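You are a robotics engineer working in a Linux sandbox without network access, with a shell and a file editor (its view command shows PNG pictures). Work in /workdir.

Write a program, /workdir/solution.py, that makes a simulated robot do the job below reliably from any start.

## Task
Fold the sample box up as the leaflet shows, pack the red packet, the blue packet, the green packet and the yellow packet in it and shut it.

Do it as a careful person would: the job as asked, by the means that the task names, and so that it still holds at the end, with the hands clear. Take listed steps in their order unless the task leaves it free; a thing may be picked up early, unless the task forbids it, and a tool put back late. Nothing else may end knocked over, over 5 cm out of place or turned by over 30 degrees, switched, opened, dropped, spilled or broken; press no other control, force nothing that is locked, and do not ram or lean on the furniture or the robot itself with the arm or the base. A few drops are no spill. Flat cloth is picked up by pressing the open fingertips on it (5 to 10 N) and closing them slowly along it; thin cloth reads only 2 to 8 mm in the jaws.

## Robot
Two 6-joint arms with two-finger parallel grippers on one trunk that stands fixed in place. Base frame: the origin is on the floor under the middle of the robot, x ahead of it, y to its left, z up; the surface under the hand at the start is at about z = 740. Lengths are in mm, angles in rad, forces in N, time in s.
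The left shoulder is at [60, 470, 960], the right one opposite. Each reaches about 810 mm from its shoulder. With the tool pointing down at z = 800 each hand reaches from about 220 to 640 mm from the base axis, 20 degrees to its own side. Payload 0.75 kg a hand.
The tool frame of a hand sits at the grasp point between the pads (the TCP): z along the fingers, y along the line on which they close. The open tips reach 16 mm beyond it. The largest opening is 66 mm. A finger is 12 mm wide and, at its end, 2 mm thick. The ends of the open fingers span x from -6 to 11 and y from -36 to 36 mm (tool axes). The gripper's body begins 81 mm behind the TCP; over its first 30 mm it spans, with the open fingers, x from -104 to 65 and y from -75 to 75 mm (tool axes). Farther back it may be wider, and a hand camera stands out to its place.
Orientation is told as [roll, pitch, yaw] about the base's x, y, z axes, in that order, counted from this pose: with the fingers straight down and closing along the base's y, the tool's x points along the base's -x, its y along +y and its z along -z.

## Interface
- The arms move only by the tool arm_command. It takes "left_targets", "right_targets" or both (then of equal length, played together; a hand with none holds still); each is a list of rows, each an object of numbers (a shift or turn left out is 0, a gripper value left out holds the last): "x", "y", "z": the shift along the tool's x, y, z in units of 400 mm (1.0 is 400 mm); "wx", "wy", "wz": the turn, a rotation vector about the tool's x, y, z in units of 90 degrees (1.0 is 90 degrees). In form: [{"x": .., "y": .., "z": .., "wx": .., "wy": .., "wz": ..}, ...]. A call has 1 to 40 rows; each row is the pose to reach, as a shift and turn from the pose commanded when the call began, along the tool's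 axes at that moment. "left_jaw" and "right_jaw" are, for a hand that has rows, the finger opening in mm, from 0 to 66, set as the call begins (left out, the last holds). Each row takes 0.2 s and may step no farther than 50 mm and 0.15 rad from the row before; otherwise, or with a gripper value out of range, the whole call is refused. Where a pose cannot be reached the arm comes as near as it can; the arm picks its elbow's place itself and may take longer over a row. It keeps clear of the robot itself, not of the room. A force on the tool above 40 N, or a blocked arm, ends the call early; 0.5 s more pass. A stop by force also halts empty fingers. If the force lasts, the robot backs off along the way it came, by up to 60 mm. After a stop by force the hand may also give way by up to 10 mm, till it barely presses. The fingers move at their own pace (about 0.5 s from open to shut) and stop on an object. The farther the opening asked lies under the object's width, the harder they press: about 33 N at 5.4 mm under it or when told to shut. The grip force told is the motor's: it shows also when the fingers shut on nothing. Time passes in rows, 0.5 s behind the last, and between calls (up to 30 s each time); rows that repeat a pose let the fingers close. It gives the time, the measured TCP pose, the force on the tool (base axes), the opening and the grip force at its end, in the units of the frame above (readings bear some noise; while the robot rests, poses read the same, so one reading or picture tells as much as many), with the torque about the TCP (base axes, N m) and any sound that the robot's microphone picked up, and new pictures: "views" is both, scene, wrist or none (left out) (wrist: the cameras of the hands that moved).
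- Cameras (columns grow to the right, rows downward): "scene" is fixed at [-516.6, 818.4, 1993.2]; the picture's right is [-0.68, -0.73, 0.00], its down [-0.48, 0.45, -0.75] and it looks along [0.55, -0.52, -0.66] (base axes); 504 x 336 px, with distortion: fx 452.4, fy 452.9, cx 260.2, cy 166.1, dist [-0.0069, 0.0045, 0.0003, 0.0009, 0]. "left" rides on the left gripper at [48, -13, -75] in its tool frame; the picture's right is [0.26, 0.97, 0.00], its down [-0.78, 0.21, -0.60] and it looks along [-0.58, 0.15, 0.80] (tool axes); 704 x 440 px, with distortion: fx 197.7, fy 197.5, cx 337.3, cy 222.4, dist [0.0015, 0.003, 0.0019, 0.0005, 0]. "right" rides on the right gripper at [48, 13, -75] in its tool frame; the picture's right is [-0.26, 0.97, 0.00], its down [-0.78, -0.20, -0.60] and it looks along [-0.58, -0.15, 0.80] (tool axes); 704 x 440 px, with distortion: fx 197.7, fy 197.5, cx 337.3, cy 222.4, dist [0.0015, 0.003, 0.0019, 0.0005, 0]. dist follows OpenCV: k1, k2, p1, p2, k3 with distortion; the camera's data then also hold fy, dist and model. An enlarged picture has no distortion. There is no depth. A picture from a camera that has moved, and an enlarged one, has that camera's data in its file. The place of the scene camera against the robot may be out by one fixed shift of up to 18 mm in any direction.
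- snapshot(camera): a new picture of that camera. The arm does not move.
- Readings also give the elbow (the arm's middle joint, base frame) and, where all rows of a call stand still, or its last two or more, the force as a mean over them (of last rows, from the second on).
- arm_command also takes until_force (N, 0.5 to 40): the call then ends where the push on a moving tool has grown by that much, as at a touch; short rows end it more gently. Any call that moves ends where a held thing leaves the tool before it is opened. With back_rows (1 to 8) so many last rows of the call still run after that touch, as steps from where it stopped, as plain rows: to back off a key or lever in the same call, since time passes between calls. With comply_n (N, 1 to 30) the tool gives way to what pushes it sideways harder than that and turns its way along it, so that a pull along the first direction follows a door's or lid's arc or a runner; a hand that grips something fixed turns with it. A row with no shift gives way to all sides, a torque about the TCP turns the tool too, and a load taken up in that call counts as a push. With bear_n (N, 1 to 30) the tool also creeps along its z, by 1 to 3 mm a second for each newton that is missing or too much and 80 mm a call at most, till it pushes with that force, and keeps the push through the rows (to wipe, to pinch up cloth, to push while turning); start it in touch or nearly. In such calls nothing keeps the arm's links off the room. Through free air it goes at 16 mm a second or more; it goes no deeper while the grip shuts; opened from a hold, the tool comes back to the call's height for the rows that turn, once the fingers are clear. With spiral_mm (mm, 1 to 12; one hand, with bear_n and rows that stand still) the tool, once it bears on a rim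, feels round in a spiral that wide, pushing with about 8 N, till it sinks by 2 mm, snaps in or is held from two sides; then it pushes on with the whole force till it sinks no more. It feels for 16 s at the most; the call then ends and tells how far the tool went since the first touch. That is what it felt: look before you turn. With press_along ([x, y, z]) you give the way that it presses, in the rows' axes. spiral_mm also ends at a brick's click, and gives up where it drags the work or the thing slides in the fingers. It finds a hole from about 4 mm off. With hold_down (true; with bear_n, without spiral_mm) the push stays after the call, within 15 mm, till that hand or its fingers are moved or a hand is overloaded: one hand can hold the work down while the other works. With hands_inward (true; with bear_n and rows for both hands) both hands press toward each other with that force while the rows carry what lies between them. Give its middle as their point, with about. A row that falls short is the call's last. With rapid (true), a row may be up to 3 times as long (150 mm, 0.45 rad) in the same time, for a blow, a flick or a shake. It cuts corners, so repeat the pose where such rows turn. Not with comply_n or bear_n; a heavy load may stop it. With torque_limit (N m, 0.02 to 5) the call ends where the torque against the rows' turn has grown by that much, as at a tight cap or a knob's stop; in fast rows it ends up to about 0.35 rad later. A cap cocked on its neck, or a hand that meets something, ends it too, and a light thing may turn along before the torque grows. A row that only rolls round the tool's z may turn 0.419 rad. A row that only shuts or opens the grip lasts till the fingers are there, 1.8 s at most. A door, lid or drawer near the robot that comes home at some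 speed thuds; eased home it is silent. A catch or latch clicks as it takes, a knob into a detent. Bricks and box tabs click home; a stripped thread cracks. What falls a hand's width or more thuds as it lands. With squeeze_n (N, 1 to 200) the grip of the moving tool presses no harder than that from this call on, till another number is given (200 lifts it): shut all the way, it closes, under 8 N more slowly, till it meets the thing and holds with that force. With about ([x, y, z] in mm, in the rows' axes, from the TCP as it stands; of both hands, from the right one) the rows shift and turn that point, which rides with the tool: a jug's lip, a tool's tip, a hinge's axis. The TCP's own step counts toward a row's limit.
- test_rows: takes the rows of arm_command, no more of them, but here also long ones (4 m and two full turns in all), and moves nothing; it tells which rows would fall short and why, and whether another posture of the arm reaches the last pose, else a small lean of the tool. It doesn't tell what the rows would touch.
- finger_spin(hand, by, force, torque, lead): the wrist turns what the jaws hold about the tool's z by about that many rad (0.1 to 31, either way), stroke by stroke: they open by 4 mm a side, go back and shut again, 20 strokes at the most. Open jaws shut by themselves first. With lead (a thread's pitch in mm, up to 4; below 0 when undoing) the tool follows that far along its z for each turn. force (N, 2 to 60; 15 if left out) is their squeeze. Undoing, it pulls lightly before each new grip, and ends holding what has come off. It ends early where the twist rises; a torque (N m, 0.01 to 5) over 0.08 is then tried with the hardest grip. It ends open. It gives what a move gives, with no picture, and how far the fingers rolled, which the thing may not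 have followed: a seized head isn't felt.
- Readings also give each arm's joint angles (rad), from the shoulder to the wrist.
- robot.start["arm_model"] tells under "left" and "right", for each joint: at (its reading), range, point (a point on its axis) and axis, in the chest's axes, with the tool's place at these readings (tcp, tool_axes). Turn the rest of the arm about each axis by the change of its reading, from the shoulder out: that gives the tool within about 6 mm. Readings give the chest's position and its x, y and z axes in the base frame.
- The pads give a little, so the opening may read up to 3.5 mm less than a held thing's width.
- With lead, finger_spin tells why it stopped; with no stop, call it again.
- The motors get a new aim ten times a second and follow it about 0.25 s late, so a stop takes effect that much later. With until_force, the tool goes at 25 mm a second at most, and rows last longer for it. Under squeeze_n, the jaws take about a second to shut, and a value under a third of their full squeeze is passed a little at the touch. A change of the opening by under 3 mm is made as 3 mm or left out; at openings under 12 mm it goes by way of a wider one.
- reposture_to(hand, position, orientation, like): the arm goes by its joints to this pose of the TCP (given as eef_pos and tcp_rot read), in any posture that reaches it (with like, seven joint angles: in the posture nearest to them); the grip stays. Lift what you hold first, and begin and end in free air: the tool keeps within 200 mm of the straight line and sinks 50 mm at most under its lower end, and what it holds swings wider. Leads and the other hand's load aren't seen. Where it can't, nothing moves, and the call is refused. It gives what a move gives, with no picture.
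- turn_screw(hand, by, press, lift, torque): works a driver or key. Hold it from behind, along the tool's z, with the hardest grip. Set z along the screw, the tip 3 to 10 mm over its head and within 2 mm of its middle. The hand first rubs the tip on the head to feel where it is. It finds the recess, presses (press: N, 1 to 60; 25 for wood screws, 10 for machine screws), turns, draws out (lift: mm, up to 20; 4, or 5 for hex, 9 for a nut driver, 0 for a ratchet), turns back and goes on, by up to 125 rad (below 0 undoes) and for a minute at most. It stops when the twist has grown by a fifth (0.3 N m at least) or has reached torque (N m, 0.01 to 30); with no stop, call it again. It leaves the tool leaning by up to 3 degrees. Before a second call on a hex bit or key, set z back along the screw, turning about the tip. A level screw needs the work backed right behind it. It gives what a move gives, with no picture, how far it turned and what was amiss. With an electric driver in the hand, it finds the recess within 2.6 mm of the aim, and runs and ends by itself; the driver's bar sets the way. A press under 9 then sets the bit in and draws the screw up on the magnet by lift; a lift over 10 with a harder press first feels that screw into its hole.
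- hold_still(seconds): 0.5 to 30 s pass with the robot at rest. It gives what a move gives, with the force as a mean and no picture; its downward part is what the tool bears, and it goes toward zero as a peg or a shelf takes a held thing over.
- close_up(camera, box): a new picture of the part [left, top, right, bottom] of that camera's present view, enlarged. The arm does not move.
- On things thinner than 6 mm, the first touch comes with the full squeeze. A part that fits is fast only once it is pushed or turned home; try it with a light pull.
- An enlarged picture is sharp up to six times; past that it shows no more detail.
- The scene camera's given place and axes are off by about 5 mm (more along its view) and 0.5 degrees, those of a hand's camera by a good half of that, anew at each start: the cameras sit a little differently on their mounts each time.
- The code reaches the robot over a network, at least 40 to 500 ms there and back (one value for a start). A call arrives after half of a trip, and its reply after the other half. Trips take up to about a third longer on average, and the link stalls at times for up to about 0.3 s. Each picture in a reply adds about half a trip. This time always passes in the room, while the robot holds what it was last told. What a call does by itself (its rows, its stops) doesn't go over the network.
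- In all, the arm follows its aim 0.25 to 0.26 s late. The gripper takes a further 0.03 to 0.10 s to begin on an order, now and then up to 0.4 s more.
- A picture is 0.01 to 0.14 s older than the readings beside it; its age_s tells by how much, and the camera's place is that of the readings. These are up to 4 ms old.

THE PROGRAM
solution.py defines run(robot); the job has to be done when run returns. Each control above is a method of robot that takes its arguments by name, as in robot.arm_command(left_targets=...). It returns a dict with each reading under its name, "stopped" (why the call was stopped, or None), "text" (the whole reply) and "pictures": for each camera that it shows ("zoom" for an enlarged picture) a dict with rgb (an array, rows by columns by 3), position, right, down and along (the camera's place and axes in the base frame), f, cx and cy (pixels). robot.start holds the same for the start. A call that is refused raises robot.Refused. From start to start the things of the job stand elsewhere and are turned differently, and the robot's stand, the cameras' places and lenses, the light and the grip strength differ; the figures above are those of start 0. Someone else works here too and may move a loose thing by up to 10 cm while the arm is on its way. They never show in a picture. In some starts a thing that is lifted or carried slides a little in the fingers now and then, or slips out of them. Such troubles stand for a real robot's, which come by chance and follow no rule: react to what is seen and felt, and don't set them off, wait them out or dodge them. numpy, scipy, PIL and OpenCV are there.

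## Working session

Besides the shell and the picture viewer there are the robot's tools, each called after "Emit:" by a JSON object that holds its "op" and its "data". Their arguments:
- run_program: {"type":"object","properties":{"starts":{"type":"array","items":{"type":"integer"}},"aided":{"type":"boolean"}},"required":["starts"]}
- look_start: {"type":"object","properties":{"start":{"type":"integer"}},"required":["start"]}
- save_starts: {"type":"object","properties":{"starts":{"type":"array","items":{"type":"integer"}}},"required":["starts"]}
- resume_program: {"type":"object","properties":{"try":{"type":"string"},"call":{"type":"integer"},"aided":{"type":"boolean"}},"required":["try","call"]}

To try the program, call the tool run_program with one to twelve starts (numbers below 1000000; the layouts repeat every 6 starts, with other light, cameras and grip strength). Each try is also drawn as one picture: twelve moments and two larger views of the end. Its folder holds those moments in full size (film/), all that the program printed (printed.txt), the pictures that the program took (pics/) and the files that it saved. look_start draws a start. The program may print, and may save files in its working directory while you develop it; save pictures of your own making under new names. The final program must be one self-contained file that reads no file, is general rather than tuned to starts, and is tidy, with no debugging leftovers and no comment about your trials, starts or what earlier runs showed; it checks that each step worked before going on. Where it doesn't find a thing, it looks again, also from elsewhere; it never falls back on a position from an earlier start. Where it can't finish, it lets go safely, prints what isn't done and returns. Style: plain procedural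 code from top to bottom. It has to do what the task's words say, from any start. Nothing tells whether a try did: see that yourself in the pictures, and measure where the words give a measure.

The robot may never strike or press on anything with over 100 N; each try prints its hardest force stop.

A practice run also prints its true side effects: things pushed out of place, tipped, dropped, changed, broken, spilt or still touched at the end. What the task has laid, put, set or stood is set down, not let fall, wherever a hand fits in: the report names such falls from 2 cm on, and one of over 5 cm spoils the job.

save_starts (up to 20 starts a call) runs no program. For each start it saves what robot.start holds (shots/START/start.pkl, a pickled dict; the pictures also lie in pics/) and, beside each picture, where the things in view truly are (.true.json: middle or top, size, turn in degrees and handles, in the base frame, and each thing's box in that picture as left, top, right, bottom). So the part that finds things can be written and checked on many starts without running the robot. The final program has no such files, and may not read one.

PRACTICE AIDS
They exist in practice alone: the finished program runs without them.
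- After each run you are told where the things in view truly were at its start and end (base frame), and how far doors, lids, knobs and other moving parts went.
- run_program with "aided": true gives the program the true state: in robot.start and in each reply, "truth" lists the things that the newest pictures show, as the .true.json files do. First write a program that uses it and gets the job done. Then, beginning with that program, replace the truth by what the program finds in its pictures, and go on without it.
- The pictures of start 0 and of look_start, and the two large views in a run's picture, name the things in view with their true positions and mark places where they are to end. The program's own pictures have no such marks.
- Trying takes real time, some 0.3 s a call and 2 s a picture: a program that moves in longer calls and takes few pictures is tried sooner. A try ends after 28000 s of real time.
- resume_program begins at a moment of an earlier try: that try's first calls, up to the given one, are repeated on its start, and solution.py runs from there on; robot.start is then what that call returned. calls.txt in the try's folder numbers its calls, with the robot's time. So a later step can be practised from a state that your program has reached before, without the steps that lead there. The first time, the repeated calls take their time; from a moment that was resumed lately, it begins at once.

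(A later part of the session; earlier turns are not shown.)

View /workdir/dev/m.png

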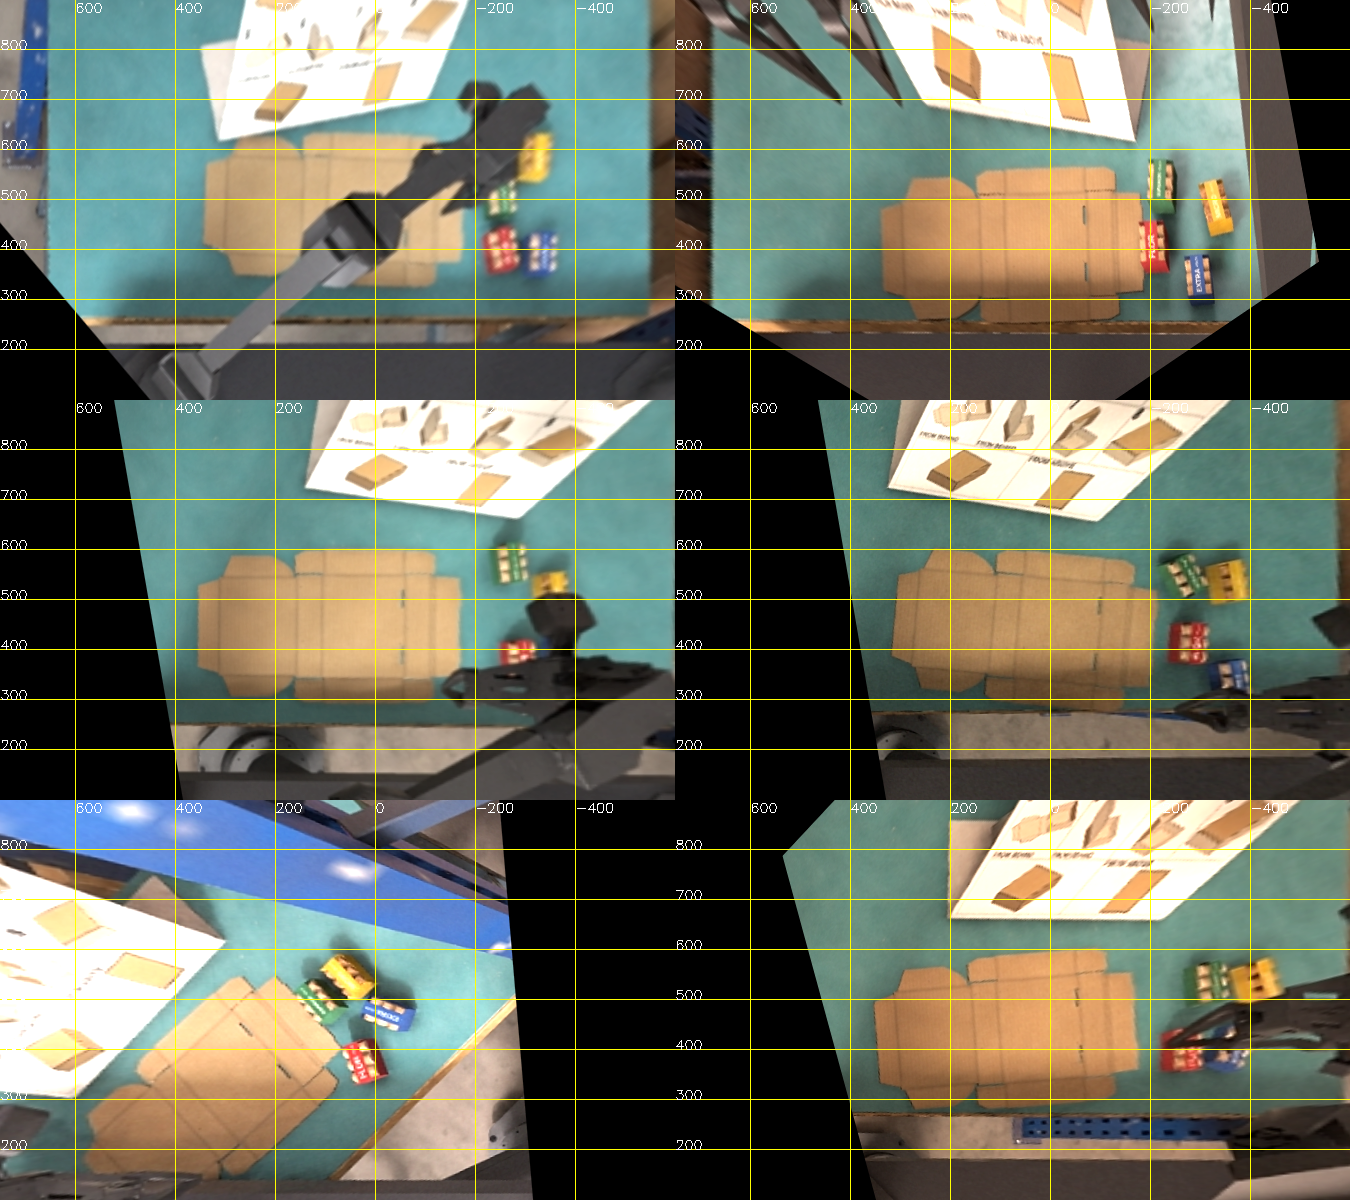

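```bash
cd /workdir; wc -l dev/*.py solution.py; cat solution.py
```

```text
   29 dev/ak.py
   27 dev/an1.py
   26 dev/an2.py
   21 dev/an3.py
   23 dev/an4.py
   18 dev/an5.py
   14 dev/an6.py
  199 dev/ctl.py
   32 dev/e1.py
    8 dev/e2.py
   24 dev/e3.py
   13 dev/kin.py
   64 dev/lib0.py
    9 dev/mont.py
   17 dev/montage.py
   10 dev/off.py
  182 dev/ops.py
   13 dev/p1.py
   29 dev/p2.py
   23 dev/rect.py
   15 dev/top.py
  121 dev/vis.py
   12 solution.py
  929 total
import sys; sys.path.insert(0,'/workdir/dev')
from ops import *
def run(robot):
    restore(robot,'/workdir/runs/036_start2/ck_far.pkl');S['ang']=tang()
    hold('left',0,10,20)
    for n in('fear-','fear+'): ear('right',n);S['ang']=tang();S['pose']=tpose()
    shot('front ears',(0,0,20),200)
    let_go('left');go(right=shift(z=40)@aimed('right'));travel('left',shift(z=120)@stance('left',at(0,200,0),0));checkpoint('fears')
    hold('right',0,-10,20)
    for n in('bear-','bear+'): ear('left',n);S['ang']=tang();S['pose']=tpose()
    let_go('right');travel('right',park('right'));travel('left',park('left'))
    shot('ears',(0,0,20),200);checkpoint('ears')
```

```bash
cd /workdir; cat dev/ctl.py
```

```text
import numpy as np, cv2, pickle
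from PIL import Image
from scipy.spatial.transform import Rotation as Rot
from ak import *
from vis import *
np.set_printoptions(precision=1,suppress=True,linewidth=220)
R0=np.diag([-1.,1,-1]); HANDS=('left','right'); TIP=16.
S={'truth':{},'ang':{},'n':0}; ARM={h:{} for h in HANDS}
inv=np.linalg.inv; LOG=[]
import builtins,os
if 'runs' in os.getcwd():
    def print(*a): builtins.print(*a,file=open('out.txt','a'))
def twist(v,about=np.zeros(3)):
    R=Rot.from_rotvec(v[3:6]).as_matrix();return T(R,v[:3]+about-R@about)
def diff(A,B): return np.r_[A[:3,3]-B[:3,3],Rot.from_matrix(A[:3,:3]@B[:3,:3].T).as_rotvec()]
def shift(x=0,y=0,z=0): return T(np.eye(3),[x,y,z])
def reading(h,r=None):
    r=r or S['last'];return T(Rot.from_euler('xyz',r[h+'_tcp_rot']).as_matrix()@R0,r[h+'_eef_pos'])
def joints(h,r=None):
    r=r or S['last'];q=np.array(r[h+'_joint angles'])[[0,1,3,4,5,6]]
    J=jac(h,q)*np.r_[[1/0.1]*3,[1/0.0004]*3][:,None];e=diff(reading(h,r),fk(h,q))*np.r_[[1/0.1]*3,[1/0.0004]*3]
    return q+np.linalg.solve(J.T@J+np.eye(6)/0.0007**2,J.T@e)
def note(r):
    if 'left_eef_pos' in r: S['last']=r
    for t in r.get('truth',[]) or []: S['truth'][t['name']]=dict(t,t=S['last']['t'])
    return r
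CAL_SD=np.r_[.025,.012,.012,.06,.04,.06,2.5,2.5,2.5,.004,.004,.004,15,15,4,.006,.006,.04]
STIFF=np.array([55,280,240,80,120,30.])
MID=np.array([430,0,740.])
def true_pose(h,q,cal=None):
    cal=ARM[h]['cal'] if cal is None else cal
    return twist(cal[12:],MID)@fk(h,q+cal[:6])
def cam_pose(h,q,cal=None):
    cal=ARM[h]['cal'] if cal is None else cal
    return true_pose(h,q,cal)@ARM[h]['mount']@twist(cal[6:12])
def motor(h,M,near):
    cal=ARM[h]['cal'];q=ik(h,inv(twist(cal[12:],MID))@M,None if near is None else near+cal[:6])
    return None if q is None else q-cal[:6]
def tip_pose(h): return true_pose(h,joints(h))@shift(z=TIP)
def lag_features(h,q,s):
    J=jac(h,q);c=fk(h,q)[:3,3]-MID;K=np.eye(6);K[:3,3:]=np.cross(np.eye(3),c).T
    return np.hstack([np.diag(s),-np.diag(grav(h,q)),-np.linalg.solve(J.T@J+np.diag([1,1,1,.01,.01,.01])*1e-1,J.T@K) if False else -np.linalg.solve(J,K)])
def init(robot):
    S['robot']=Count(robot);note(robot.start)
    for h in HANDS:
        A=ARM[h];q=joints(h);A['cal']=np.zeros(18);A['views']=[];A['s']=np.zeros(6);A['bias']=np.zeros(6);A['q']=q
        A['mount']=inv(reading(h))@ortho(cam_of(robot.start['pictures'][h]))
        A['lag']=np.r_[3.5,13,8,2,2,4.5,0,2.8,3,14,5,0,np.zeros(6)]/1000
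        A['lagP']=np.diag(np.r_[1e-3,2e-3,2e-3,1e-3,1e-3,1.5e-3,1e-5,.5e-3,1e-3,5e-3,5e-3,1e-5,3,3,4,.004,.004,.004]**2)
        A['cmd']=fk(h,q-A['lag'][6:12]*grav(h,q));A['cmd'][:3,:3]=R0
def command(h,q,s):
    A=ARM[h];J=jac(h,q);tau=(J[:3]+np.cross(J[3:].T,fk(h,q)[:3,2]*TIP).T).T@A.get('push',np.zeros(3))/1000
    return inv(twist(A['lag'][12:],MID))@fk(h,q+A['lag'][:6]*s-A['lag'][6:12]*grav(h,q)+A['bias']+tau/STIFF)
def learn_lag(h):
    A=ARM[h];q=joints(h);use=np.abs(A['s'])>0.99
    if q[2]<0.5 or abs(q[4])<0.25 or not use.any(): return
    e=(A['q']-q+A['bias'])[use];Hm=lag_features(h,q,A['s'])[use]
    R=np.diag((np.array([2,3,5,4,4,4])[use]/1000)**2);Sg=Hm@A['lagP']@Hm.T+R
    if e@np.linalg.solve(Sg,e)>25: A['lagP'][12:,12:]+=np.diag([15,15,15,.02,.02,.02])**2;Sg=Hm@A['lagP']@Hm.T+R
    K=A['lagP']@Hm.T@inv(Sg);A['lag']=A['lag']+K@e;A['lagP']=A['lagP']-K@Hm@A['lagP']
def interp(A,B,f):
    d=diff(B,A);return T(Rot.from_rotvec(d[3:]*f).as_matrix()@A[:3,:3],A[:3,3]+d[:3]*f)
def row(A,B):
    D=inv(A)@B;w=Rot.from_matrix(D[:3,:3]).as_rotvec()/(np.pi/2);p=D[:3,3]/400
    return dict(zip(('x','y','z','wx','wy','wz'),[float(v) for v in np.r_[p,w]]))
def send(seq,views=None,**kw):
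    fine={h:[] for h in seq};prev={h:ARM[h]['cmd'] for h in seq}
    for i in range(len(next(iter(seq.values())))):
        D=[diff(seq[h][i],prev[h]) for h in seq];k=max(int(max(np.linalg.norm(d[:3])/46,np.linalg.norm(d[3:])/0.14))+1 for d in D)
        for h in seq: fine[h]+=[interp(prev[h],seq[h][i],(j+1)/k) for j in range(k)];prev[h]=seq[h][i]
    seq=fine;N=len(next(iter(seq.values())))
    for a in range(0,N,40):
        args={h+'_targets':[row(ARM[h]['cmd'],P) for P in seq[h][a:a+40]] for h in seq}
        if views and a+40>=N: args['views']=views
        r=note(S['robot'].arm_command(**args,**kw))
        for h in seq: ARM[h]['cmd']=seq[h][a:a+40][-1]
        LOG.append(({h:seq[h][a:a+40] for h in seq},{h:(ARM[h]['cmd'],ARM[h]['q'].copy(),ARM[h]['s'].copy()) for h in HANDS},{k:v for k,v in r.items() if k not in('pictures','truth')}));pickle.dump(LOG,open('log.pkl','wb'))
        if r['stopped'] or 'short' in r['text']: print('STOP',r['stopped'],[l for l in r['text'].split('\n') if 'short' in l])
        if r['stopped'] or 'short' in r['text']:
            for h in seq:
                A=ARM[h];A['q']=joints(h);A['cmd']=inv(twist(A['lag'][12:],MID))@reading(h);A['lagP'][12:,12:]+=np.diag([15,15,15,.02,.02,.02])**2;A['push']=np.zeros(3)
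            break
    return r
def aimed(h): return true_pose(h,ARM[h]['q'])@shift(z=TIP)
def go(left=None,right=None,step=28,rate=0.1,hold=0,free=False,push=None,**kw):
    paths={h:(p if isinstance(p,list) else [p]) for h,p in(('left',left),('right',right)) if p is not None}
    n=max(len(p) for p in paths.values());seq={h:[] for h in paths};prev={h:aimed(h) for h in paths}
    for i in range(n):
        nx={h:p[min(i,len(p)-1)] for h,p in paths.items()};D=[diff(nx[h],prev[h]) for h in paths]
        k=max(1,*[int(np.ceil(max(np.linalg.norm(d[:3])/step,np.linalg.norm(d[3:])/rate)-1e-6)) for d in D])
        for h in paths:
            A=ARM[h];F0=A.get('push',np.zeros(3));F1=F0
            if push is not None and h in push: F1=np.atleast_2d(push[h]);F1=F1[min(i,len(F1)-1)]
            for j in range(k):
                M=interp(prev[h],nx[h],(j+1)/k);q=motor(h,M@shift(z=-TIP),A['q']);A['push']=F0+(F1-F0)*(j+1)/k
                if q is None or (q<LO).any() or (q>HI).any(): raise RuntimeError(f'out of reach {h} {M[:3,3]} {q}')
                dq=q-A['q'];A['s']=np.clip(A['s']+dq/0.002,-1,1);A['bias']*=np.exp(-np.abs(dq).max()/0.3);A['q']=q
                seq[h].append(command(h,q,A['s']))
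        prev=nx
    for h in paths: seq[h]+=[seq[h][-1]]*hold
    r=send(seq,**kw)
    if free and not r['stopped']:
        for h in paths: learn_lag(h)
    return r
def settle(h,tol=1.0,tries=3):
    A=ARM[h]
    for i in range(tries):
        q=joints(h);e=A['q']-q;J=jac(h,q)
        if np.linalg.norm(J[:3]@e)<tol: break
        big=np.abs(e)*np.maximum(np.linalg.norm(J[:3],axis=0),100)>0.35*tol
        A['bias']+=np.where(big,e*np.where(np.sign(e)*A['s']>0.9,1,0.5),0);A['s']=np.where(big,np.sign(e),A['s'])
        send({h:[command(h,A['q'],A['s'])]*2})
    return i
def jaw(h,w,rows=3,**kw): return send({h:[ARM[h]['cmd']]*rows},**{h+'_jaw':w},**kw)
def tool(p,z,y):
    z=np.array(z,float);z/=np.linalg.norm(z);y=np.array(y,float);y-=z*(y@z);y/=np.linalg.norm(y)
    return T(np.column_stack([np.cross(y,z),y,z]),p)
def solve_cal(h):
    A=ARM[h];x=A['cal']/CAL_SD
    def res(x): return np.concatenate([L@diff(cam_pose(h,q,x*CAL_SD),C) for q,C,L in A['views']])
    for it in range(4):
        r=res(x);J=np.column_stack([(res(x+e*1e-3)-r)/1e-3 for e in np.eye(18)])
        w=np.repeat(1/(1+(r.reshape(-1,6)**2).sum(1)/(30 if it>1 else 1e9)),6)
        Hh=J.T@(J*w[:,None])+np.eye(18);x=x-np.linalg.solve(Hh,J.T@(w*r)+x)
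    A['cal']=x*CAL_SD;A['calP']=inv(Hh)*np.outer(CAL_SD,CAL_SD)
    return (res(x).reshape(-1,6)**2).sum(1)
def cal_view(h,r):
    A=ARM[h];p=r['pictures'][h];q=joints(h,r);C0=cam_pose(h,q)
    sched=[(30,1),(20,1),(12,1),(8,1),(5,1),(3,0),(2,0)]
    C,n,fr,Hh,U=fit_cam(p,C0,S['pose'],{},sched[0 if len(A['views'])<3 else 1:])
    if n>100 and fr>0.85:
        cov=inv(Hh)*9+np.diag([.2]*3+[.001]*3)**2
        A['views'].append((q,C,np.linalg.cholesky(inv(cov)).T));chi=solve_cal(h)
    d=diff(C,C0);print('cal',h,n,round(fr,2),d[:3],np.degrees(d[3:]),chi if n>100 and fr>0.85 else None)
def lean_out(h,p,deg):
    o=np.array(p)-SH[h];o[2]=0;o/=np.linalg.norm(o);return o*np.sin(np.radians(deg))+[0,0,-np.cos(np.radians(deg))]
def park(h): return tool((330,400*(1 if h=='left' else -1),960),(0,0,-1),(0,1,0))
def calibrate():
    B=boxframe(S['pose'])
    for h in HANDS: cal_view(h,S['robot'].start)
    for h,o,sy in(('left','right',1),('right','left',-1)):
        go(**{o:park(o)},free=True)
        for (x,y,z),ln,side,ya in(((-70,60,150),5,0,0),((-110,120,90),25,.3,-60),((-20,90,110),15,-.3,50),((20,0,130),40,0,-30),((-100,-20,100),10,.25,-85),((-60,50,70),35,-.25,25)):
            p=(B@[x,y*sy+(0 if sy>0 else -40),z,1])[:3]
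            for extra in range(0,60,5):
                zz=lean_out(h,p,ln+extra);zz=zz+side*sy*np.cross([0,0,1],lean_out(h,p,90));a=S['pose'][2]+np.radians(ya*sy)
                P=tool(p,zz,(-np.sin(a),np.cos(a),0));q=motor(h,P@shift(z=-TIP),None)
                if q is not None and q[2]>0.65: break
            r=go(**{h:P},free=True,hold=1,views='wrist');print('   err',diff(tip_pose(h),aimed(h))[:3]);cal_view(h,r)
        print(h,ARM[h]['cal'][:6]*1000,ARM[h]['cal'][6:9],ARM[h]['cal'][12:15],'lag',ARM[h]['lag'][:12]*1000,ARM[h]['lag'][12:15],ARM[h]['lag'][15:]*1000)
    go(right=park('right'),free=True)
# ---- development helpers
TN={'side-':'left side','side+':'right side','fear-':'left front ear','fear+':'right front ear','bear-':'left back ear','bear+':'right back ear','front':'front wall','top':'wall top','inner':'inner wall','back':'back wall','lid':'lid','tuck':'lid flap','wing-':'left lid wing','wing+':'right lid wing'}
def tang(): return {k:S['truth']['sample box '+v]['now'] for k,v in TN.items() if 'sample box '+v in S['truth']}
def tpose():
    b=S['truth']['sample box'];return np.array([*b['centre'][:2],np.radians(b['yaw'])])
def rep(tag,*hs):
    b=S['truth']['sample box'];B=inv(boxframe(S['pose']));t=S['last']['t']
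    s=f"{tag} t{t:.0f} box {b['centre']} {b['yaw']} tilt {b['tilt']} "+' '.join(f"{k}={v:.0f}"+('' if S['truth']['sample box '+TN[k]]['t']==t else '?') for k,v in tang().items() if abs(v)>0.9)
    for h in hs: s+=f" | {h[0]} tip {(B@tip_pose(h))[:3,3]} err {B[:3,:3]@diff(tip_pose(h),aimed(h))[:3]} F {B[:3,:3]@S['last'][h+'_force']} w {S['last'][h+'_width']}"
    snd=[l for l in S['last']['text'].split('\n') if 'sound' in l or 'click' in l or 'hear' in l]
    print(s,*snd)
def scene_at(X,half,name=None):
    p=S.get('scene') or S['robot'].start['pictures'].get('scene') or note(S['robot'].snapshot(camera='scene'))['pictures']['scene'];S['scene']={k:v for k,v in p.items() if k!='rgb'}
    (u,v),Y=project(p,cam_of(p),np.array(X,float));s=half*p['f']/Y[2]
    z=note(S['robot'].close_up(camera='scene',box=[int(b) for b in(max(0,u-1.5*s),max(0,v-s),min(504,u+1.5*s),min(336,v+s))]))['pictures']['zoom']
    S['n']+=1;im=z['rgb'].astype(float);im=np.clip(im*110/np.median(im),0,255).astype(np.uint8)
    cv2.putText(im,str(name),(5,20),0,0.6,(255,255,0),2);Image.fromarray(im).save(f"v{S['n']:03d}.png");return z
def shot(name,at=(0,0,20),half=170): return scene_at((boxframe(S['pose'])@[*at,1])[:3],half,name)
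def checkpoint(name):
    pickle.dump((ARM,{k:v for k,v in S.items() if k not in('robot','last')}),open(f'ck_{name}.pkl','wb'));print('checkpoint',name,'t',S['last']['t'],'call',S.get('calls'))
class Count:
    def __init__(s,r): s.r=r;s.start=r.start;s.Refused=r.Refused
    def __getattr__(s,k):
        def f(**kw):
            S['calls']=S.get('calls',0)+1;return getattr(s.r,k)(**kw)
        return f
def restore(robot,path):
    a,s=pickle.load(open(path,'rb'));ARM.update(a);S.update(s);S['robot']=Count(robot);S['n']=0;S.setdefault('calls',15);note(robot.start)
def bt(p,z,y): return boxframe(S['pose'])@tool(p,z,y)

def press(h,F,rows=2):
    A=ARM[h];A['push']=np.array(F,float);tau=jac(h,A['q'])[:3].T@A['push']/1000
    A['s']=np.where(np.abs(tau)>0.3,np.sign(tau),A['s'])
    return send({h:[command(h,A['q'],A['s'])]*rows})
def finger(p,z,y,side,w=66):
    """tip pose that puts the inner edge of one fingertip at p"""
    return bt(p,z,y)@shift(-3.3,-side*(w/2+0.3),-1)
def wshot(h,name,X=None,half=45):
    """wrist close-up round a point given in the tool frame"""
    X=np.array([3,0,16.] if X is None else X,float);p=S.get('w'+h)
    if p is None: p=S['w'+h]={k:v for k,v in note(S['robot'].snapshot(camera=h))['pictures'][h].items() if k not in('rgb','feat')}
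    (u,v),Y=project(p,ARM[h]['mount'],X);s=half*p['f']/Y[2]
    z=note(S['robot'].close_up(camera=h,box=[int(b) for b in(max(0,u-1.5*s),max(0,v-s),min(704,u+1.5*s),min(440,v+s))]))['pictures']['zoom']
    S['n']+=1;im=z['rgb'].astype(float);im=np.clip(im*110/np.median(im),0,255).astype(np.uint8)
    cv2.putText(im,str(name),(5,30),0,1,(255,255,0),2);Image.fromarray(im).save(f"v{S['n']:03d}.png");return z
def fing(h,side):
    w=S['last'][h+'_width'];return (inv(boxframe(S['pose']))@tip_pose(h)@shift(3.3,side*(w/2+0.3),1))[:3,3]
def wait(t): return note(S['robot'].hold_still(seconds=t))
```

```bash
cd /workdir; cat dev/ops.py; cat dev/ak.py
```

```text
from ctl import *
import itertools
rad=np.radians
def hinge(n,ang=None):
    """origin, along, outward and upward directions of the crease of a panel"""
    par,pv,ax,_=PANELS[n];F=panel_frames(S['pose'],S['ang'] if ang is None else ang)[par]
    u=F[:3,:3]@[*ax,0];up=F[:3,2];return (F@[*pv,0,1])[:3],u,np.cross(up,u),up
BODY=np.array([[x,y,z,1] for x in(-104,65) for y in(-75,75) for z in(-97,-127)]+[[0,0,-216,1]])
def cost(h,poses,q=None):
    q=ARM[h]['q'] if q is None else q;c=0;travel=0
    for i,P in enumerate(poses):
        n=motor(h,P@shift(z=-TIP),q)
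        if n is None: return 1e9
        m=np.minimum(n-LO,HI-n).min();B=BODY@P.T
        if m<0.06 or n[4]<0.22 or abs(n[3])>2.4 or B[:,2].min()<TABLE+8 or ((B[:,0]<185)&(B[:,2]<850)).any(): return 1e9
        if i and np.abs(n-q).max()>0.9: return 1e9
        c=max(c,max(0,0.9-n[2])*4+max(0,0.5-n[4])*8+max(0,0.2-m)*5+max(0,abs(n[3])-1.5));q=n
    return c
def best(make,*options):
    top=(1e8,None)
    for o in itertools.product(*options):
        h,poses,extra=make(*o);c=cost(h,poses)+extra
        if c<top[0]: top=(c,o)
    print('best',top);return top[1]
def rail(h,z,e):
    """the finger line along +-e with the camera towards the shoulder; returns the sign"""
    return 1 if np.cross(e,z)@(SH[h]-[*S['pose'][:2],960])>0 else -1
def straddle_pose(h,n,s,lean,a,w=66,back=13,lift=0):
    c,u,o,up=hinge(n);a=rad(a);e=o*np.cos(a)+up*np.sin(a);z0=o*np.sin(a)-up*np.cos(a)
    away=np.sign(u@(c-SH[h]));z=z0*np.cos(rad(lean))+u*away*np.sin(rad(lean));k=rail(h,-up,o)
    return tool(c-u*away*s-o*back+up*(HALF+lift),z,k*e)@shift(-9 if lean>3 else -3,k*(w/2+0.3),-1)
def straddle(h,n,N,P,top=46,th=0):
    L=FLAP[n[:4]];back=63-L*np.cos(rad(th))
    s,lean=best(lambda s,l:(h,[straddle_pose(h,n,s,l,a,back=back) for a in(0,top/2,top)],l/40+s/200),(0,30,60),range(0,56,5))
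    Q=lambda a,back=back,**k:straddle_pose(h,n,s,lean,a,back=back,**k);down=np.array([0,0,-1.])
    travel(h,Q(-2.4,lift=40),**{h+'_jaw':66});go(**{h:Q(-2.4,lift=10)},step=15,free=True)
    go(**{h:Q(-2.4)},step=3);press(h,12*down)
    jaw(h,44,rows=1,squeeze_n=5);w=S['last'][h+'_width'];st(h,'squeeze')
    R=lambda a:Q(a,w=w,back=w-L*np.cos(rad(th)))
    go(**{h:R(1)},push={h:P*down},rate=.04);st(h,'1')
    go(**{h:R(4)},rate=.03,squeeze_n=N);st(h,'4')
    go(**{h:[R(a) for a in np.linspace(8,top,10)]},rate=0.08);st(h,'top')
    held=S['last'][h+'_grip_force']>3
    if held: wait(5);st(h,'held')
    go(**{h:[R(a) for a in np.linspace(top,top-15,4)]},push={h:10*down});jaw(h,66,rows=1)
    go(**{h:shift(z=35)@R(top-15)},push={h:0*down},step=10);st(h,'released')
    return held
def pinch_pose(h,n,s,lean,th,r=18,k=None):
    c,u,o,up=hinge(n);t=rad(th);d=o*np.cos(t)+up*np.sin(t);e=o*np.sin(t)-up*np.cos(t)
    away=np.sign(u@(c-SH[h]));z=-d*np.cos(rad(lean))+u*away*np.sin(rad(lean));k=k or rail(h,-up,o)
    return tool(c-u*away*s+d*r,z,k*e)@shift(-3,0,0)
def pinch_fold(h,n,a0,a1,N=20):
    s,lean=best(lambda s,l:(h,[pinch_pose(h,n,s,l,a) for a in(a0,90,a1)],l/40+s/200),(0,30,55),range(0,56,5))
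    Q=lambda a,**k:pinch_pose(h,n,s,lean,a,**k)
    go(**{h:shift(z=55)@Q(a0)},free=True,**{h+'_jaw':66});go(**{h:Q(a0)},step=10,free=True);st(h,'around')
    jaw(h,0,rows=1,squeeze_n=N);st(h,'pinched')
    go(**{h:[Q(a) for a in np.linspace(a0,a1,10)]},rate=0.08,hold=1);st(h,'bent')
    return Q
def st(h,t):
    b=S['truth']['sample box'];L=S['last'];old=S.get('shown',{});now=tang();S['shown']=dict(old,**{k:v for k,v in now.items() if abs(v-old.get(k,0))>0.7})
    f=lambda v:','.join(f'{x:.0f}' for x in v)
    print(t,' '.join(f"{k}={v:.0f}" for k,v in now.items() if abs(v-old.get(k,0))>0.7),'box',f([*b['centre'][:2],b['yaw']]),*([f"z{b['centre'][2]:.0f} tilt{b['tilt']}"] if b['tilt'] or b['centre'][2]>742 else []),*[f"{g[0]}: e {f(diff(tip_pose(g),aimed(g))[:3])} F {f(L[g+'_force'])} w{L[g+'_width']:.0f}/{L[g+'_grip_force']:.0f}" for g in ([h] if h in HANDS else HANDS)],f"t{L['t']:.0f}",*[l for l in L['text'].split('\n') if 'sound' in l])
def fork(h,n,a0,a1,rest,N=20,w=36,r=20):
    s,lean=best(lambda s,l:(h,[pinch_pose(h,n,s,l,a,r) for a in np.linspace(a0,a1,5)],l/40+s/200),(0,30,55),range(0,56,5))
    Q=lambda a,**k:pinch_pose(h,n,s,lean,a,r,**k);c,u,o,up=hinge(n)
    go(**{h:shift(*(o*45+up*40))@Q(a0)},free=True,**{h+'_jaw':w});go(**{h:shift(*(o*45+up*4))@Q(a0)},step=15,free=True)
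    go(**{h:shift(*(o*4+up*3))@Q(a0)},step=10);st(h,'around')
    jaw(h,0,rows=1,squeeze_n=N);st(h,'pinched')
    return Q
FLAP={'side':50.,'wing':42.,'tuck':41.5}
def grab_geometry(L,th,al,gap=6):
    """depth, offset, opening and contact width for taking a flap at th with the finger plane at al"""
    d=rad(al-th);a=rad(al);edge=L*np.sin(d)+1.5*np.cos(d)
    t=max(18*np.cos(d),(1.5+(edge+gap+2)*np.cos(a))/np.sin(a),(16+.75*edge/np.tan(a))*(al-th<40));face=t*np.tan(d)-1.5/np.cos(d)
    return t,(edge+face)/2,edge-face
def grab_pose(h,n,s,lean,al,t,b,k=None):
    c,u,o,up=hinge(n);a=rad(al);e=o*np.sin(a)-up*np.cos(a)
    return shift(*(e*b))@pinch_pose(h,n,s,lean,al,t,k)
def grab(h,n,th,al,al1,N=14):
    L=FLAP[n[:4]];t,b,w=grab_geometry(L,th,al);print('grab',t,b,w)
    s,lean=best(lambda s,l:(h,[grab_pose(h,n,s,l,a,t,b) for a in np.linspace(al,al1,5)],l/40+s/200),(0,30,55),range(0,56,5))
    Q=lambda a,dt=0,db=0:grab_pose(h,n,s,lean,a,t+dt,b+db);c,u,o,up=hinge(n)
    travel(h,shift(z=20)@Q(al,45,6),**{h+'_jaw':min(66,w+30)});go(**{h:Q(al,25,7)},step=15,free=True)
    go(**{h:Q(al,3,6)},step=8);jaw(h,w+14,rows=1);go(**{h:Q(al)},step=5);st(h,'around')
    jaw(h,max(0,w-12),rows=1,squeeze_n=N);st(h,'grabbed')
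    return Q
DOWN=np.array([0,0,-1.])
def carried(h,n,P,pose0):
    """tool pose for a box pose and a turn about the crease, from a grip P taken at pose0"""
    par,pv,ax,_=PANELS[n];F=panel_frames(pose0,S['ang'])[par];rel=inv(F)@P
    return lambda a,pose=None:panel_frames(S['pose'] if pose is None else pose,S['ang'])[par]@turn([*ax,0],rad(a),np.array([*pv,0.]))@rel
def pinch(h,n,th,al,top,goal=None,N=20):
    L=FLAP[n[:4]];t,b,w=grab_geometry(L,th,al);here=S['pose'];goal=here if goal is None else goal;w=abs(w)
    def plan(s,l):
        first=grab_pose(h,n,s,l,al,t,b);Q=carried(h,n,pinch_pose(h,n,s,l,al,22),here)
        return h,[first,Q(90-al)]+[Q(a-al,goal) for a in np.linspace(90,top,4)],l/40+s/200
    s,lean=best(plan,(0,30,55),range(0,56,5))
    Q=lambda dt=0,db=0:grab_pose(h,n,s,lean,al,t+dt,b+db);c,u,o,up=hinge(n)
    travel(h,shift(z=20)@Q(55),**{h+'_jaw':min(66,w+30)});go(**{h:Q(40)},step=15,free=True)
    go(**{h:Q()},step=8);st(h,'around')
    jaw(h,0,rows=1,squeeze_n=N);st(h,'pinched')
    P=tip_pose(h);e=P[:3,1];e=e*np.sign(e@o);p=P[:3,3];rho=-(e@(c-p))/(e@o)
    S['pose']=here+[*(o[:2]*rho),0];print('pose',S['pose'],tpose(),'r',(p[2]-c[2])/np.sin(rad(al)))
    Q=carried(h,n,P,S['pose']);p0=S['pose'];S['pose']=goal
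    go(**{h:[Q(a-al,p0) for a in np.linspace(al,90,3)]},push={h:2*DOWN});st(h,'upright')
    go(**{h:[Q(90-al,p0+(goal-p0)*f) for f in(.25,.5,.75,1)]},step=12);st(h,'dragged')
    return lambda a:Q(a-al)
def bend(h,Q,a0,a1): go(**{h:[Q(a) for a in np.linspace(a0,a1,int(abs(a1-a0)/5)+2)[1:]]},rate=.1,hold=1);st(h,f'bent {a1}')

def travel(h,P,high=850,**kw):
    A=ARM[h];up=lambda M:shift(z=max(0,high-M[2,3]))@M;here=aimed(h)
    def reach(M):
        for f in np.linspace(1,0,6):
            X=interp(M,up(M),f);q=motor(h,X@shift(z=-TIP),None)
            if q is not None and q[4]>0.1 and q[2]>0.4: break
        return X,q
    (a,qa),(b,qb)=reach(here),reach(P);k=int(np.abs(qb-qa).max()/0.07)+1
    return go(**{h:[a]+[true_pose(h,qa+(qb-qa)*(i+1)/k)@shift(z=TIP) for i in range(k)]+[P]},free=True,push={h:np.zeros(3)},step=36,rate=.12,**kw)
def strain(h,P,w=66):
    n=motor(h,P@shift(z=-TIP),None)
    if n is None: return np.inf
    B=(BODY*[1,(52+w*.35)/75,1,1])@P.T;m=np.minimum(n-LO,HI-n).min()
    if n[2]<0.55 or n[4]<0.22 or abs(n[3])>2.4 or m<0.06 or B[:,2].min()<TABLE+8 or((B[:,0]<178)&(B[:,2]<850)).any(): return np.inf
    return max(0,1.0-n[2])*3+max(0,0.5-n[4])*5+max(0,0.2-m)*5+max(0,abs(n[3])-1.5)+max(0,200-B[B[:,2]<870,0].min(initial=999))/30
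def fold_step(n,th,want,hold,goal=None,hands=HANDS):
    L=FLAP[n[:4]];here=S['pose'];goal=here if goal is None else goal;top=(np.inf,)
    for h,s,lean,d in itertools.product(hands,(-55,-25,25,55),(0,10,20),(0,10,20,27,34,44,48,52)):
        al=th+d
        if al<55 or(d<40 and th<36): continue
        t,b,w=grab_geometry(L,th,al);flat=d<40;G=grab_pose(h,n,s,lean,al,t,b)
        c=max(strain(h,G),strain(h,shift(z=20)@grab_pose(h,n,s,lean,al,t+45,b)))
        if c==np.inf: continue
        Q=carried(h,n,pinch_pose(h,n,s,lean,al,22) if flat else G,here);a=start=al if flat else th
        while a<want:
            k=strain(h,Q(min(a+6,want)-start,goal),3 if flat else w)
            if k==np.inf: break
            a=min(a+6,want);c=max(c,k)
        c+=(want-a)/8+lean/40+d/30
        if c<top[0]: top=(c,h,s,lean,al,a)
    c,h,s,lean,al,end=top;print('fold',n,f'{th:.0f}',np.round(top[2:]),h,round(c,1));flat=al-th<40
    t,b,w=grab_geometry(L,th,al);w=abs(w);Q=lambda dt=0,db=0:grab_pose(h,n,s,lean,al,t+dt,b+db);c,u,o,up=hinge(n)
    if flat:
        travel(h,shift(z=20)@Q(45),**{h+'_jaw':min(66,w+28)});go(**{h:Q(38)},step=15,free=True);go(**{h:Q()},step=8)
    else:
        travel(h,shift(z=20)@Q(45,6),**{h+'_jaw':min(66,w+30)});go(**{h:Q(25,7)},step=15,free=True)
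        go(**{h:Q(3,6)},step=8);jaw(h,w+14,rows=1);go(**{h:Q()},step=5)
    st(h,' around');jaw(h,0 if flat else max(0,w-12),rows=1,squeeze_n=20 if flat else 12);st(h,' grip')
    P=aimed(h);start=th
    if flat:
        P=tip_pose(h);e=P[:3,1]*np.sign(P[:3,1]@o);S['pose']=here=here+[*(o[:2]*(e@(P[:3,3]-c))/(e@o)),0];start=al
    Q=carried(h,n,P,here);a=start
    if goal is not here and flat and np.abs(goal-here).max()>0.1:
        a=np.clip(90,start,end);bend(h,lambda x:Q(x-start),start,a)
        k=int(max(np.linalg.norm((goal-here)[:2])/12,abs(goal-here)[2]/.04))+1
        go(**{h:[Q(a-start,here+(goal-here)*(i+1)/k) for i in range(k)]});S['pose']=goal;st(h,' dragged')
    R=lambda x:Q(x-start)
    go(**{h:[R(x) for x in np.linspace(a,end,int(abs(end-a)/5)+2)[1:]]},push={h:2*DOWN});wait(hold);st(h,' held')
    back=max(end*0.62+2,start if not flat else 60);back=next(x for x in np.arange(back,end+5,3) if strain(h,R(x))<np.inf);bend(h,R,end,back)
    jaw(h,min(66,S['last'][h+'_width']+26),rows=1)
    go(**{h:shift(z=10)@R(back)@shift(z=-45)},push={h:0*DOWN},step=12);st(h,' away');S['pose']=tpose()
FINGER=np.array([[x,y*(2+.36*d),-d,1] for d in(0,5,10,15,20,25,30,40) for x in(-2.5-.2*d,9+.1*d) for y in(-1,1)])
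def stance(h,p,lean):
    return tool(p,lean_out(h,p,lean),np.cross([0,0,1],lean_out(h,p,90)))
def at(x,y,z): return (boxframe(S['pose'])@[x,y,z,1])[:3]
def hold(h,x,y,least=15,F=18,w=50):
    p=at(x,y,HALF);lean=min(range(least,50,5),key=lambda l:strain(h,stance(h,p,l))+l/30);P=stance(h,p,lean)@shift(-9);print('hold',lean,strain(h,P))
    travel(h,shift(z=25)@P,**{h+'_jaw':w});go(**{h:shift(z=6)@P},step=10,free=True);go(**{h:P},step=3);press(h,F*DOWN);st(h,' hold')
def let_go(h):
    go(**{h:aimed(h)},push={h:0*DOWN});go(**{h:shift(z=80)@aimed(h)},free=True)
def ear_path(h,n,lean,angles,r=40,z=28):
    sx=1 if n[-1]=='+' else -1;sy=-1 if n[0]=='f' else 1;out=[];push=[];R=stance(h,at(sx*80,sy*90,0),lean)[:3,:3]
    for a in angles:
        F=panel_frames(S['pose'],dict(S['ang'],**{n:a}))[n];m=F[:3,2];p=(F@[sx*(101.5+z),sy*(78.5+r),-HALF,1])[:3]
        pts=FINGER[:,:3]@R.T-R[:,0]*3.3;pts=pts[pts[:,2]<50-z];out.append(T(R,p-m*(pts@m).max()-R[:,0]*3.3));push.append(m*1.5)
    return out,push
def ear(h,n,top=132,hold=3):
    a0=S['ang'].get(n,0);A=[a0-16,a0,*np.arange(a0+10,top,10),top]
    lean=min(range(0,50,5),key=lambda l:max(strain(h,P,0) for P in ear_path(h,n,l,A[::3]+[top])[0])+l/30)
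    P,F=ear_path(h,n,lean,A);print('ear',n,lean,max(strain(h,p,0) for p in P))
    travel(h,shift(z=45)@P[0],**{h+'_jaw':0});go(**{h:P[0]},step=12,free=True);st(h,' at')
    go(**{h:P[1:]},push={h:F[1:]},step=8);st(h,' pushed');wait(hold);st(h,' held')
    P,F=ear_path(h,n,lean,np.arange(top-15,55,-15));go(**{h:P},push={h:0*DOWN});go(**{h:shift(z=45)@P[-1]},free=True);st(h,' away')
import numpy as np
from scipy.spatial.transform import Rotation as Rot
SH={'left':np.array([60,470,960.]),'right':np.array([60,-470,960.])}; SG={'left':-1,'right':1}
UP=np.array([59.6,0,300.]); FORE=300.; HAND=199.75
LO=np.array([-3.054,-1.815,0.035,-3.054,-1.8326,-3.054]);HI=np.array([3.054,1.2217,3.107,3.054,2.199,3.054])
def rz(a): c,s=np.cos(a),np.sin(a); return np.array([[c,-s,0],[s,c,0],[0,0,1]])
def ry(a): c,s=np.cos(a),np.sin(a); return np.array([[c,0,s],[0,1,0],[-s,0,c]])
def rx(a): c,s=np.cos(a),np.sin(a); return np.array([[1,0,0],[0,c,-s],[0,s,c]])
def frames(h,q):
    s=SG[h];R1=rz(s*q[0]);R2=R1@ry(q[1]);e=SH[h]+R2@UP;R3=R2@ry(q[2]);w=e+R3[:,2]*FORE;R4=R3@rz(s*q[3]);R5=R4@ry(q[4]);R6=R5@rz(s*q[5])
    p=w+R6[:,2]*HAND
    M=np.eye(4);M[:3,:3]=R6;M[:3,3]=p
    ax=np.array([s*R1[:,2],R1[:,1],R2[:,1],s*R3[:,2],R4[:,1],s*R5[:,2]]);pt=np.array([SH[h],SH[h],e,w,w,w])
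    return M,ax,pt
def fk(h,q): return frames(h,q)[0]
def jac(h,q):
    M,ax,pt=frames(h,q); return np.vstack([np.cross(ax,M[:3,3]-pt).T,ax.T])
def ik(h,M,near=None):
    s=SG[h];w=M[:3,3]-HAND*M[:3,2]-SH[h];t=np.arctan2(w[1],w[0]);r=np.hypot(w[0],w[1]);a=np.linalg.norm(UP);be=np.arctan2(UP[0],UP[2])
    c=(r*r+w[2]**2-a*a-FORE**2)/(2*a*FORE)
    if c>1: return None
    e=np.arccos(c);q2=np.arctan2(r,w[2])-np.arctan2(FORE*np.sin(e),a+FORE*c)-be;q3=e+be
    W=(rz(t)@ry(q2+q3)).T@M[:3,:3]
    b=np.arccos(np.clip(W[2,2],-1,1));al=np.arctan2(W[1,2],W[0,2]);ga=np.arctan2(W[2,1],-W[2,0])
    return np.array([s*t,q2,q3,s*al,b,s*ga])
def grav(h,q):
    M,ax,pt=frames(h,q)
    coms=[(0.6*pt[2]+0.4*pt[1],0.8,2),(0.5*(pt[2]+pt[3]),0.75,3),(pt[3]+M[:3,2]*90,0.8,6)]
    return np.array([sum(np.cross(c-pt[j],[0,0,-9.81*m])@ax[j]/1000 for c,m,n in coms if j<n) for j in range(6)])
```

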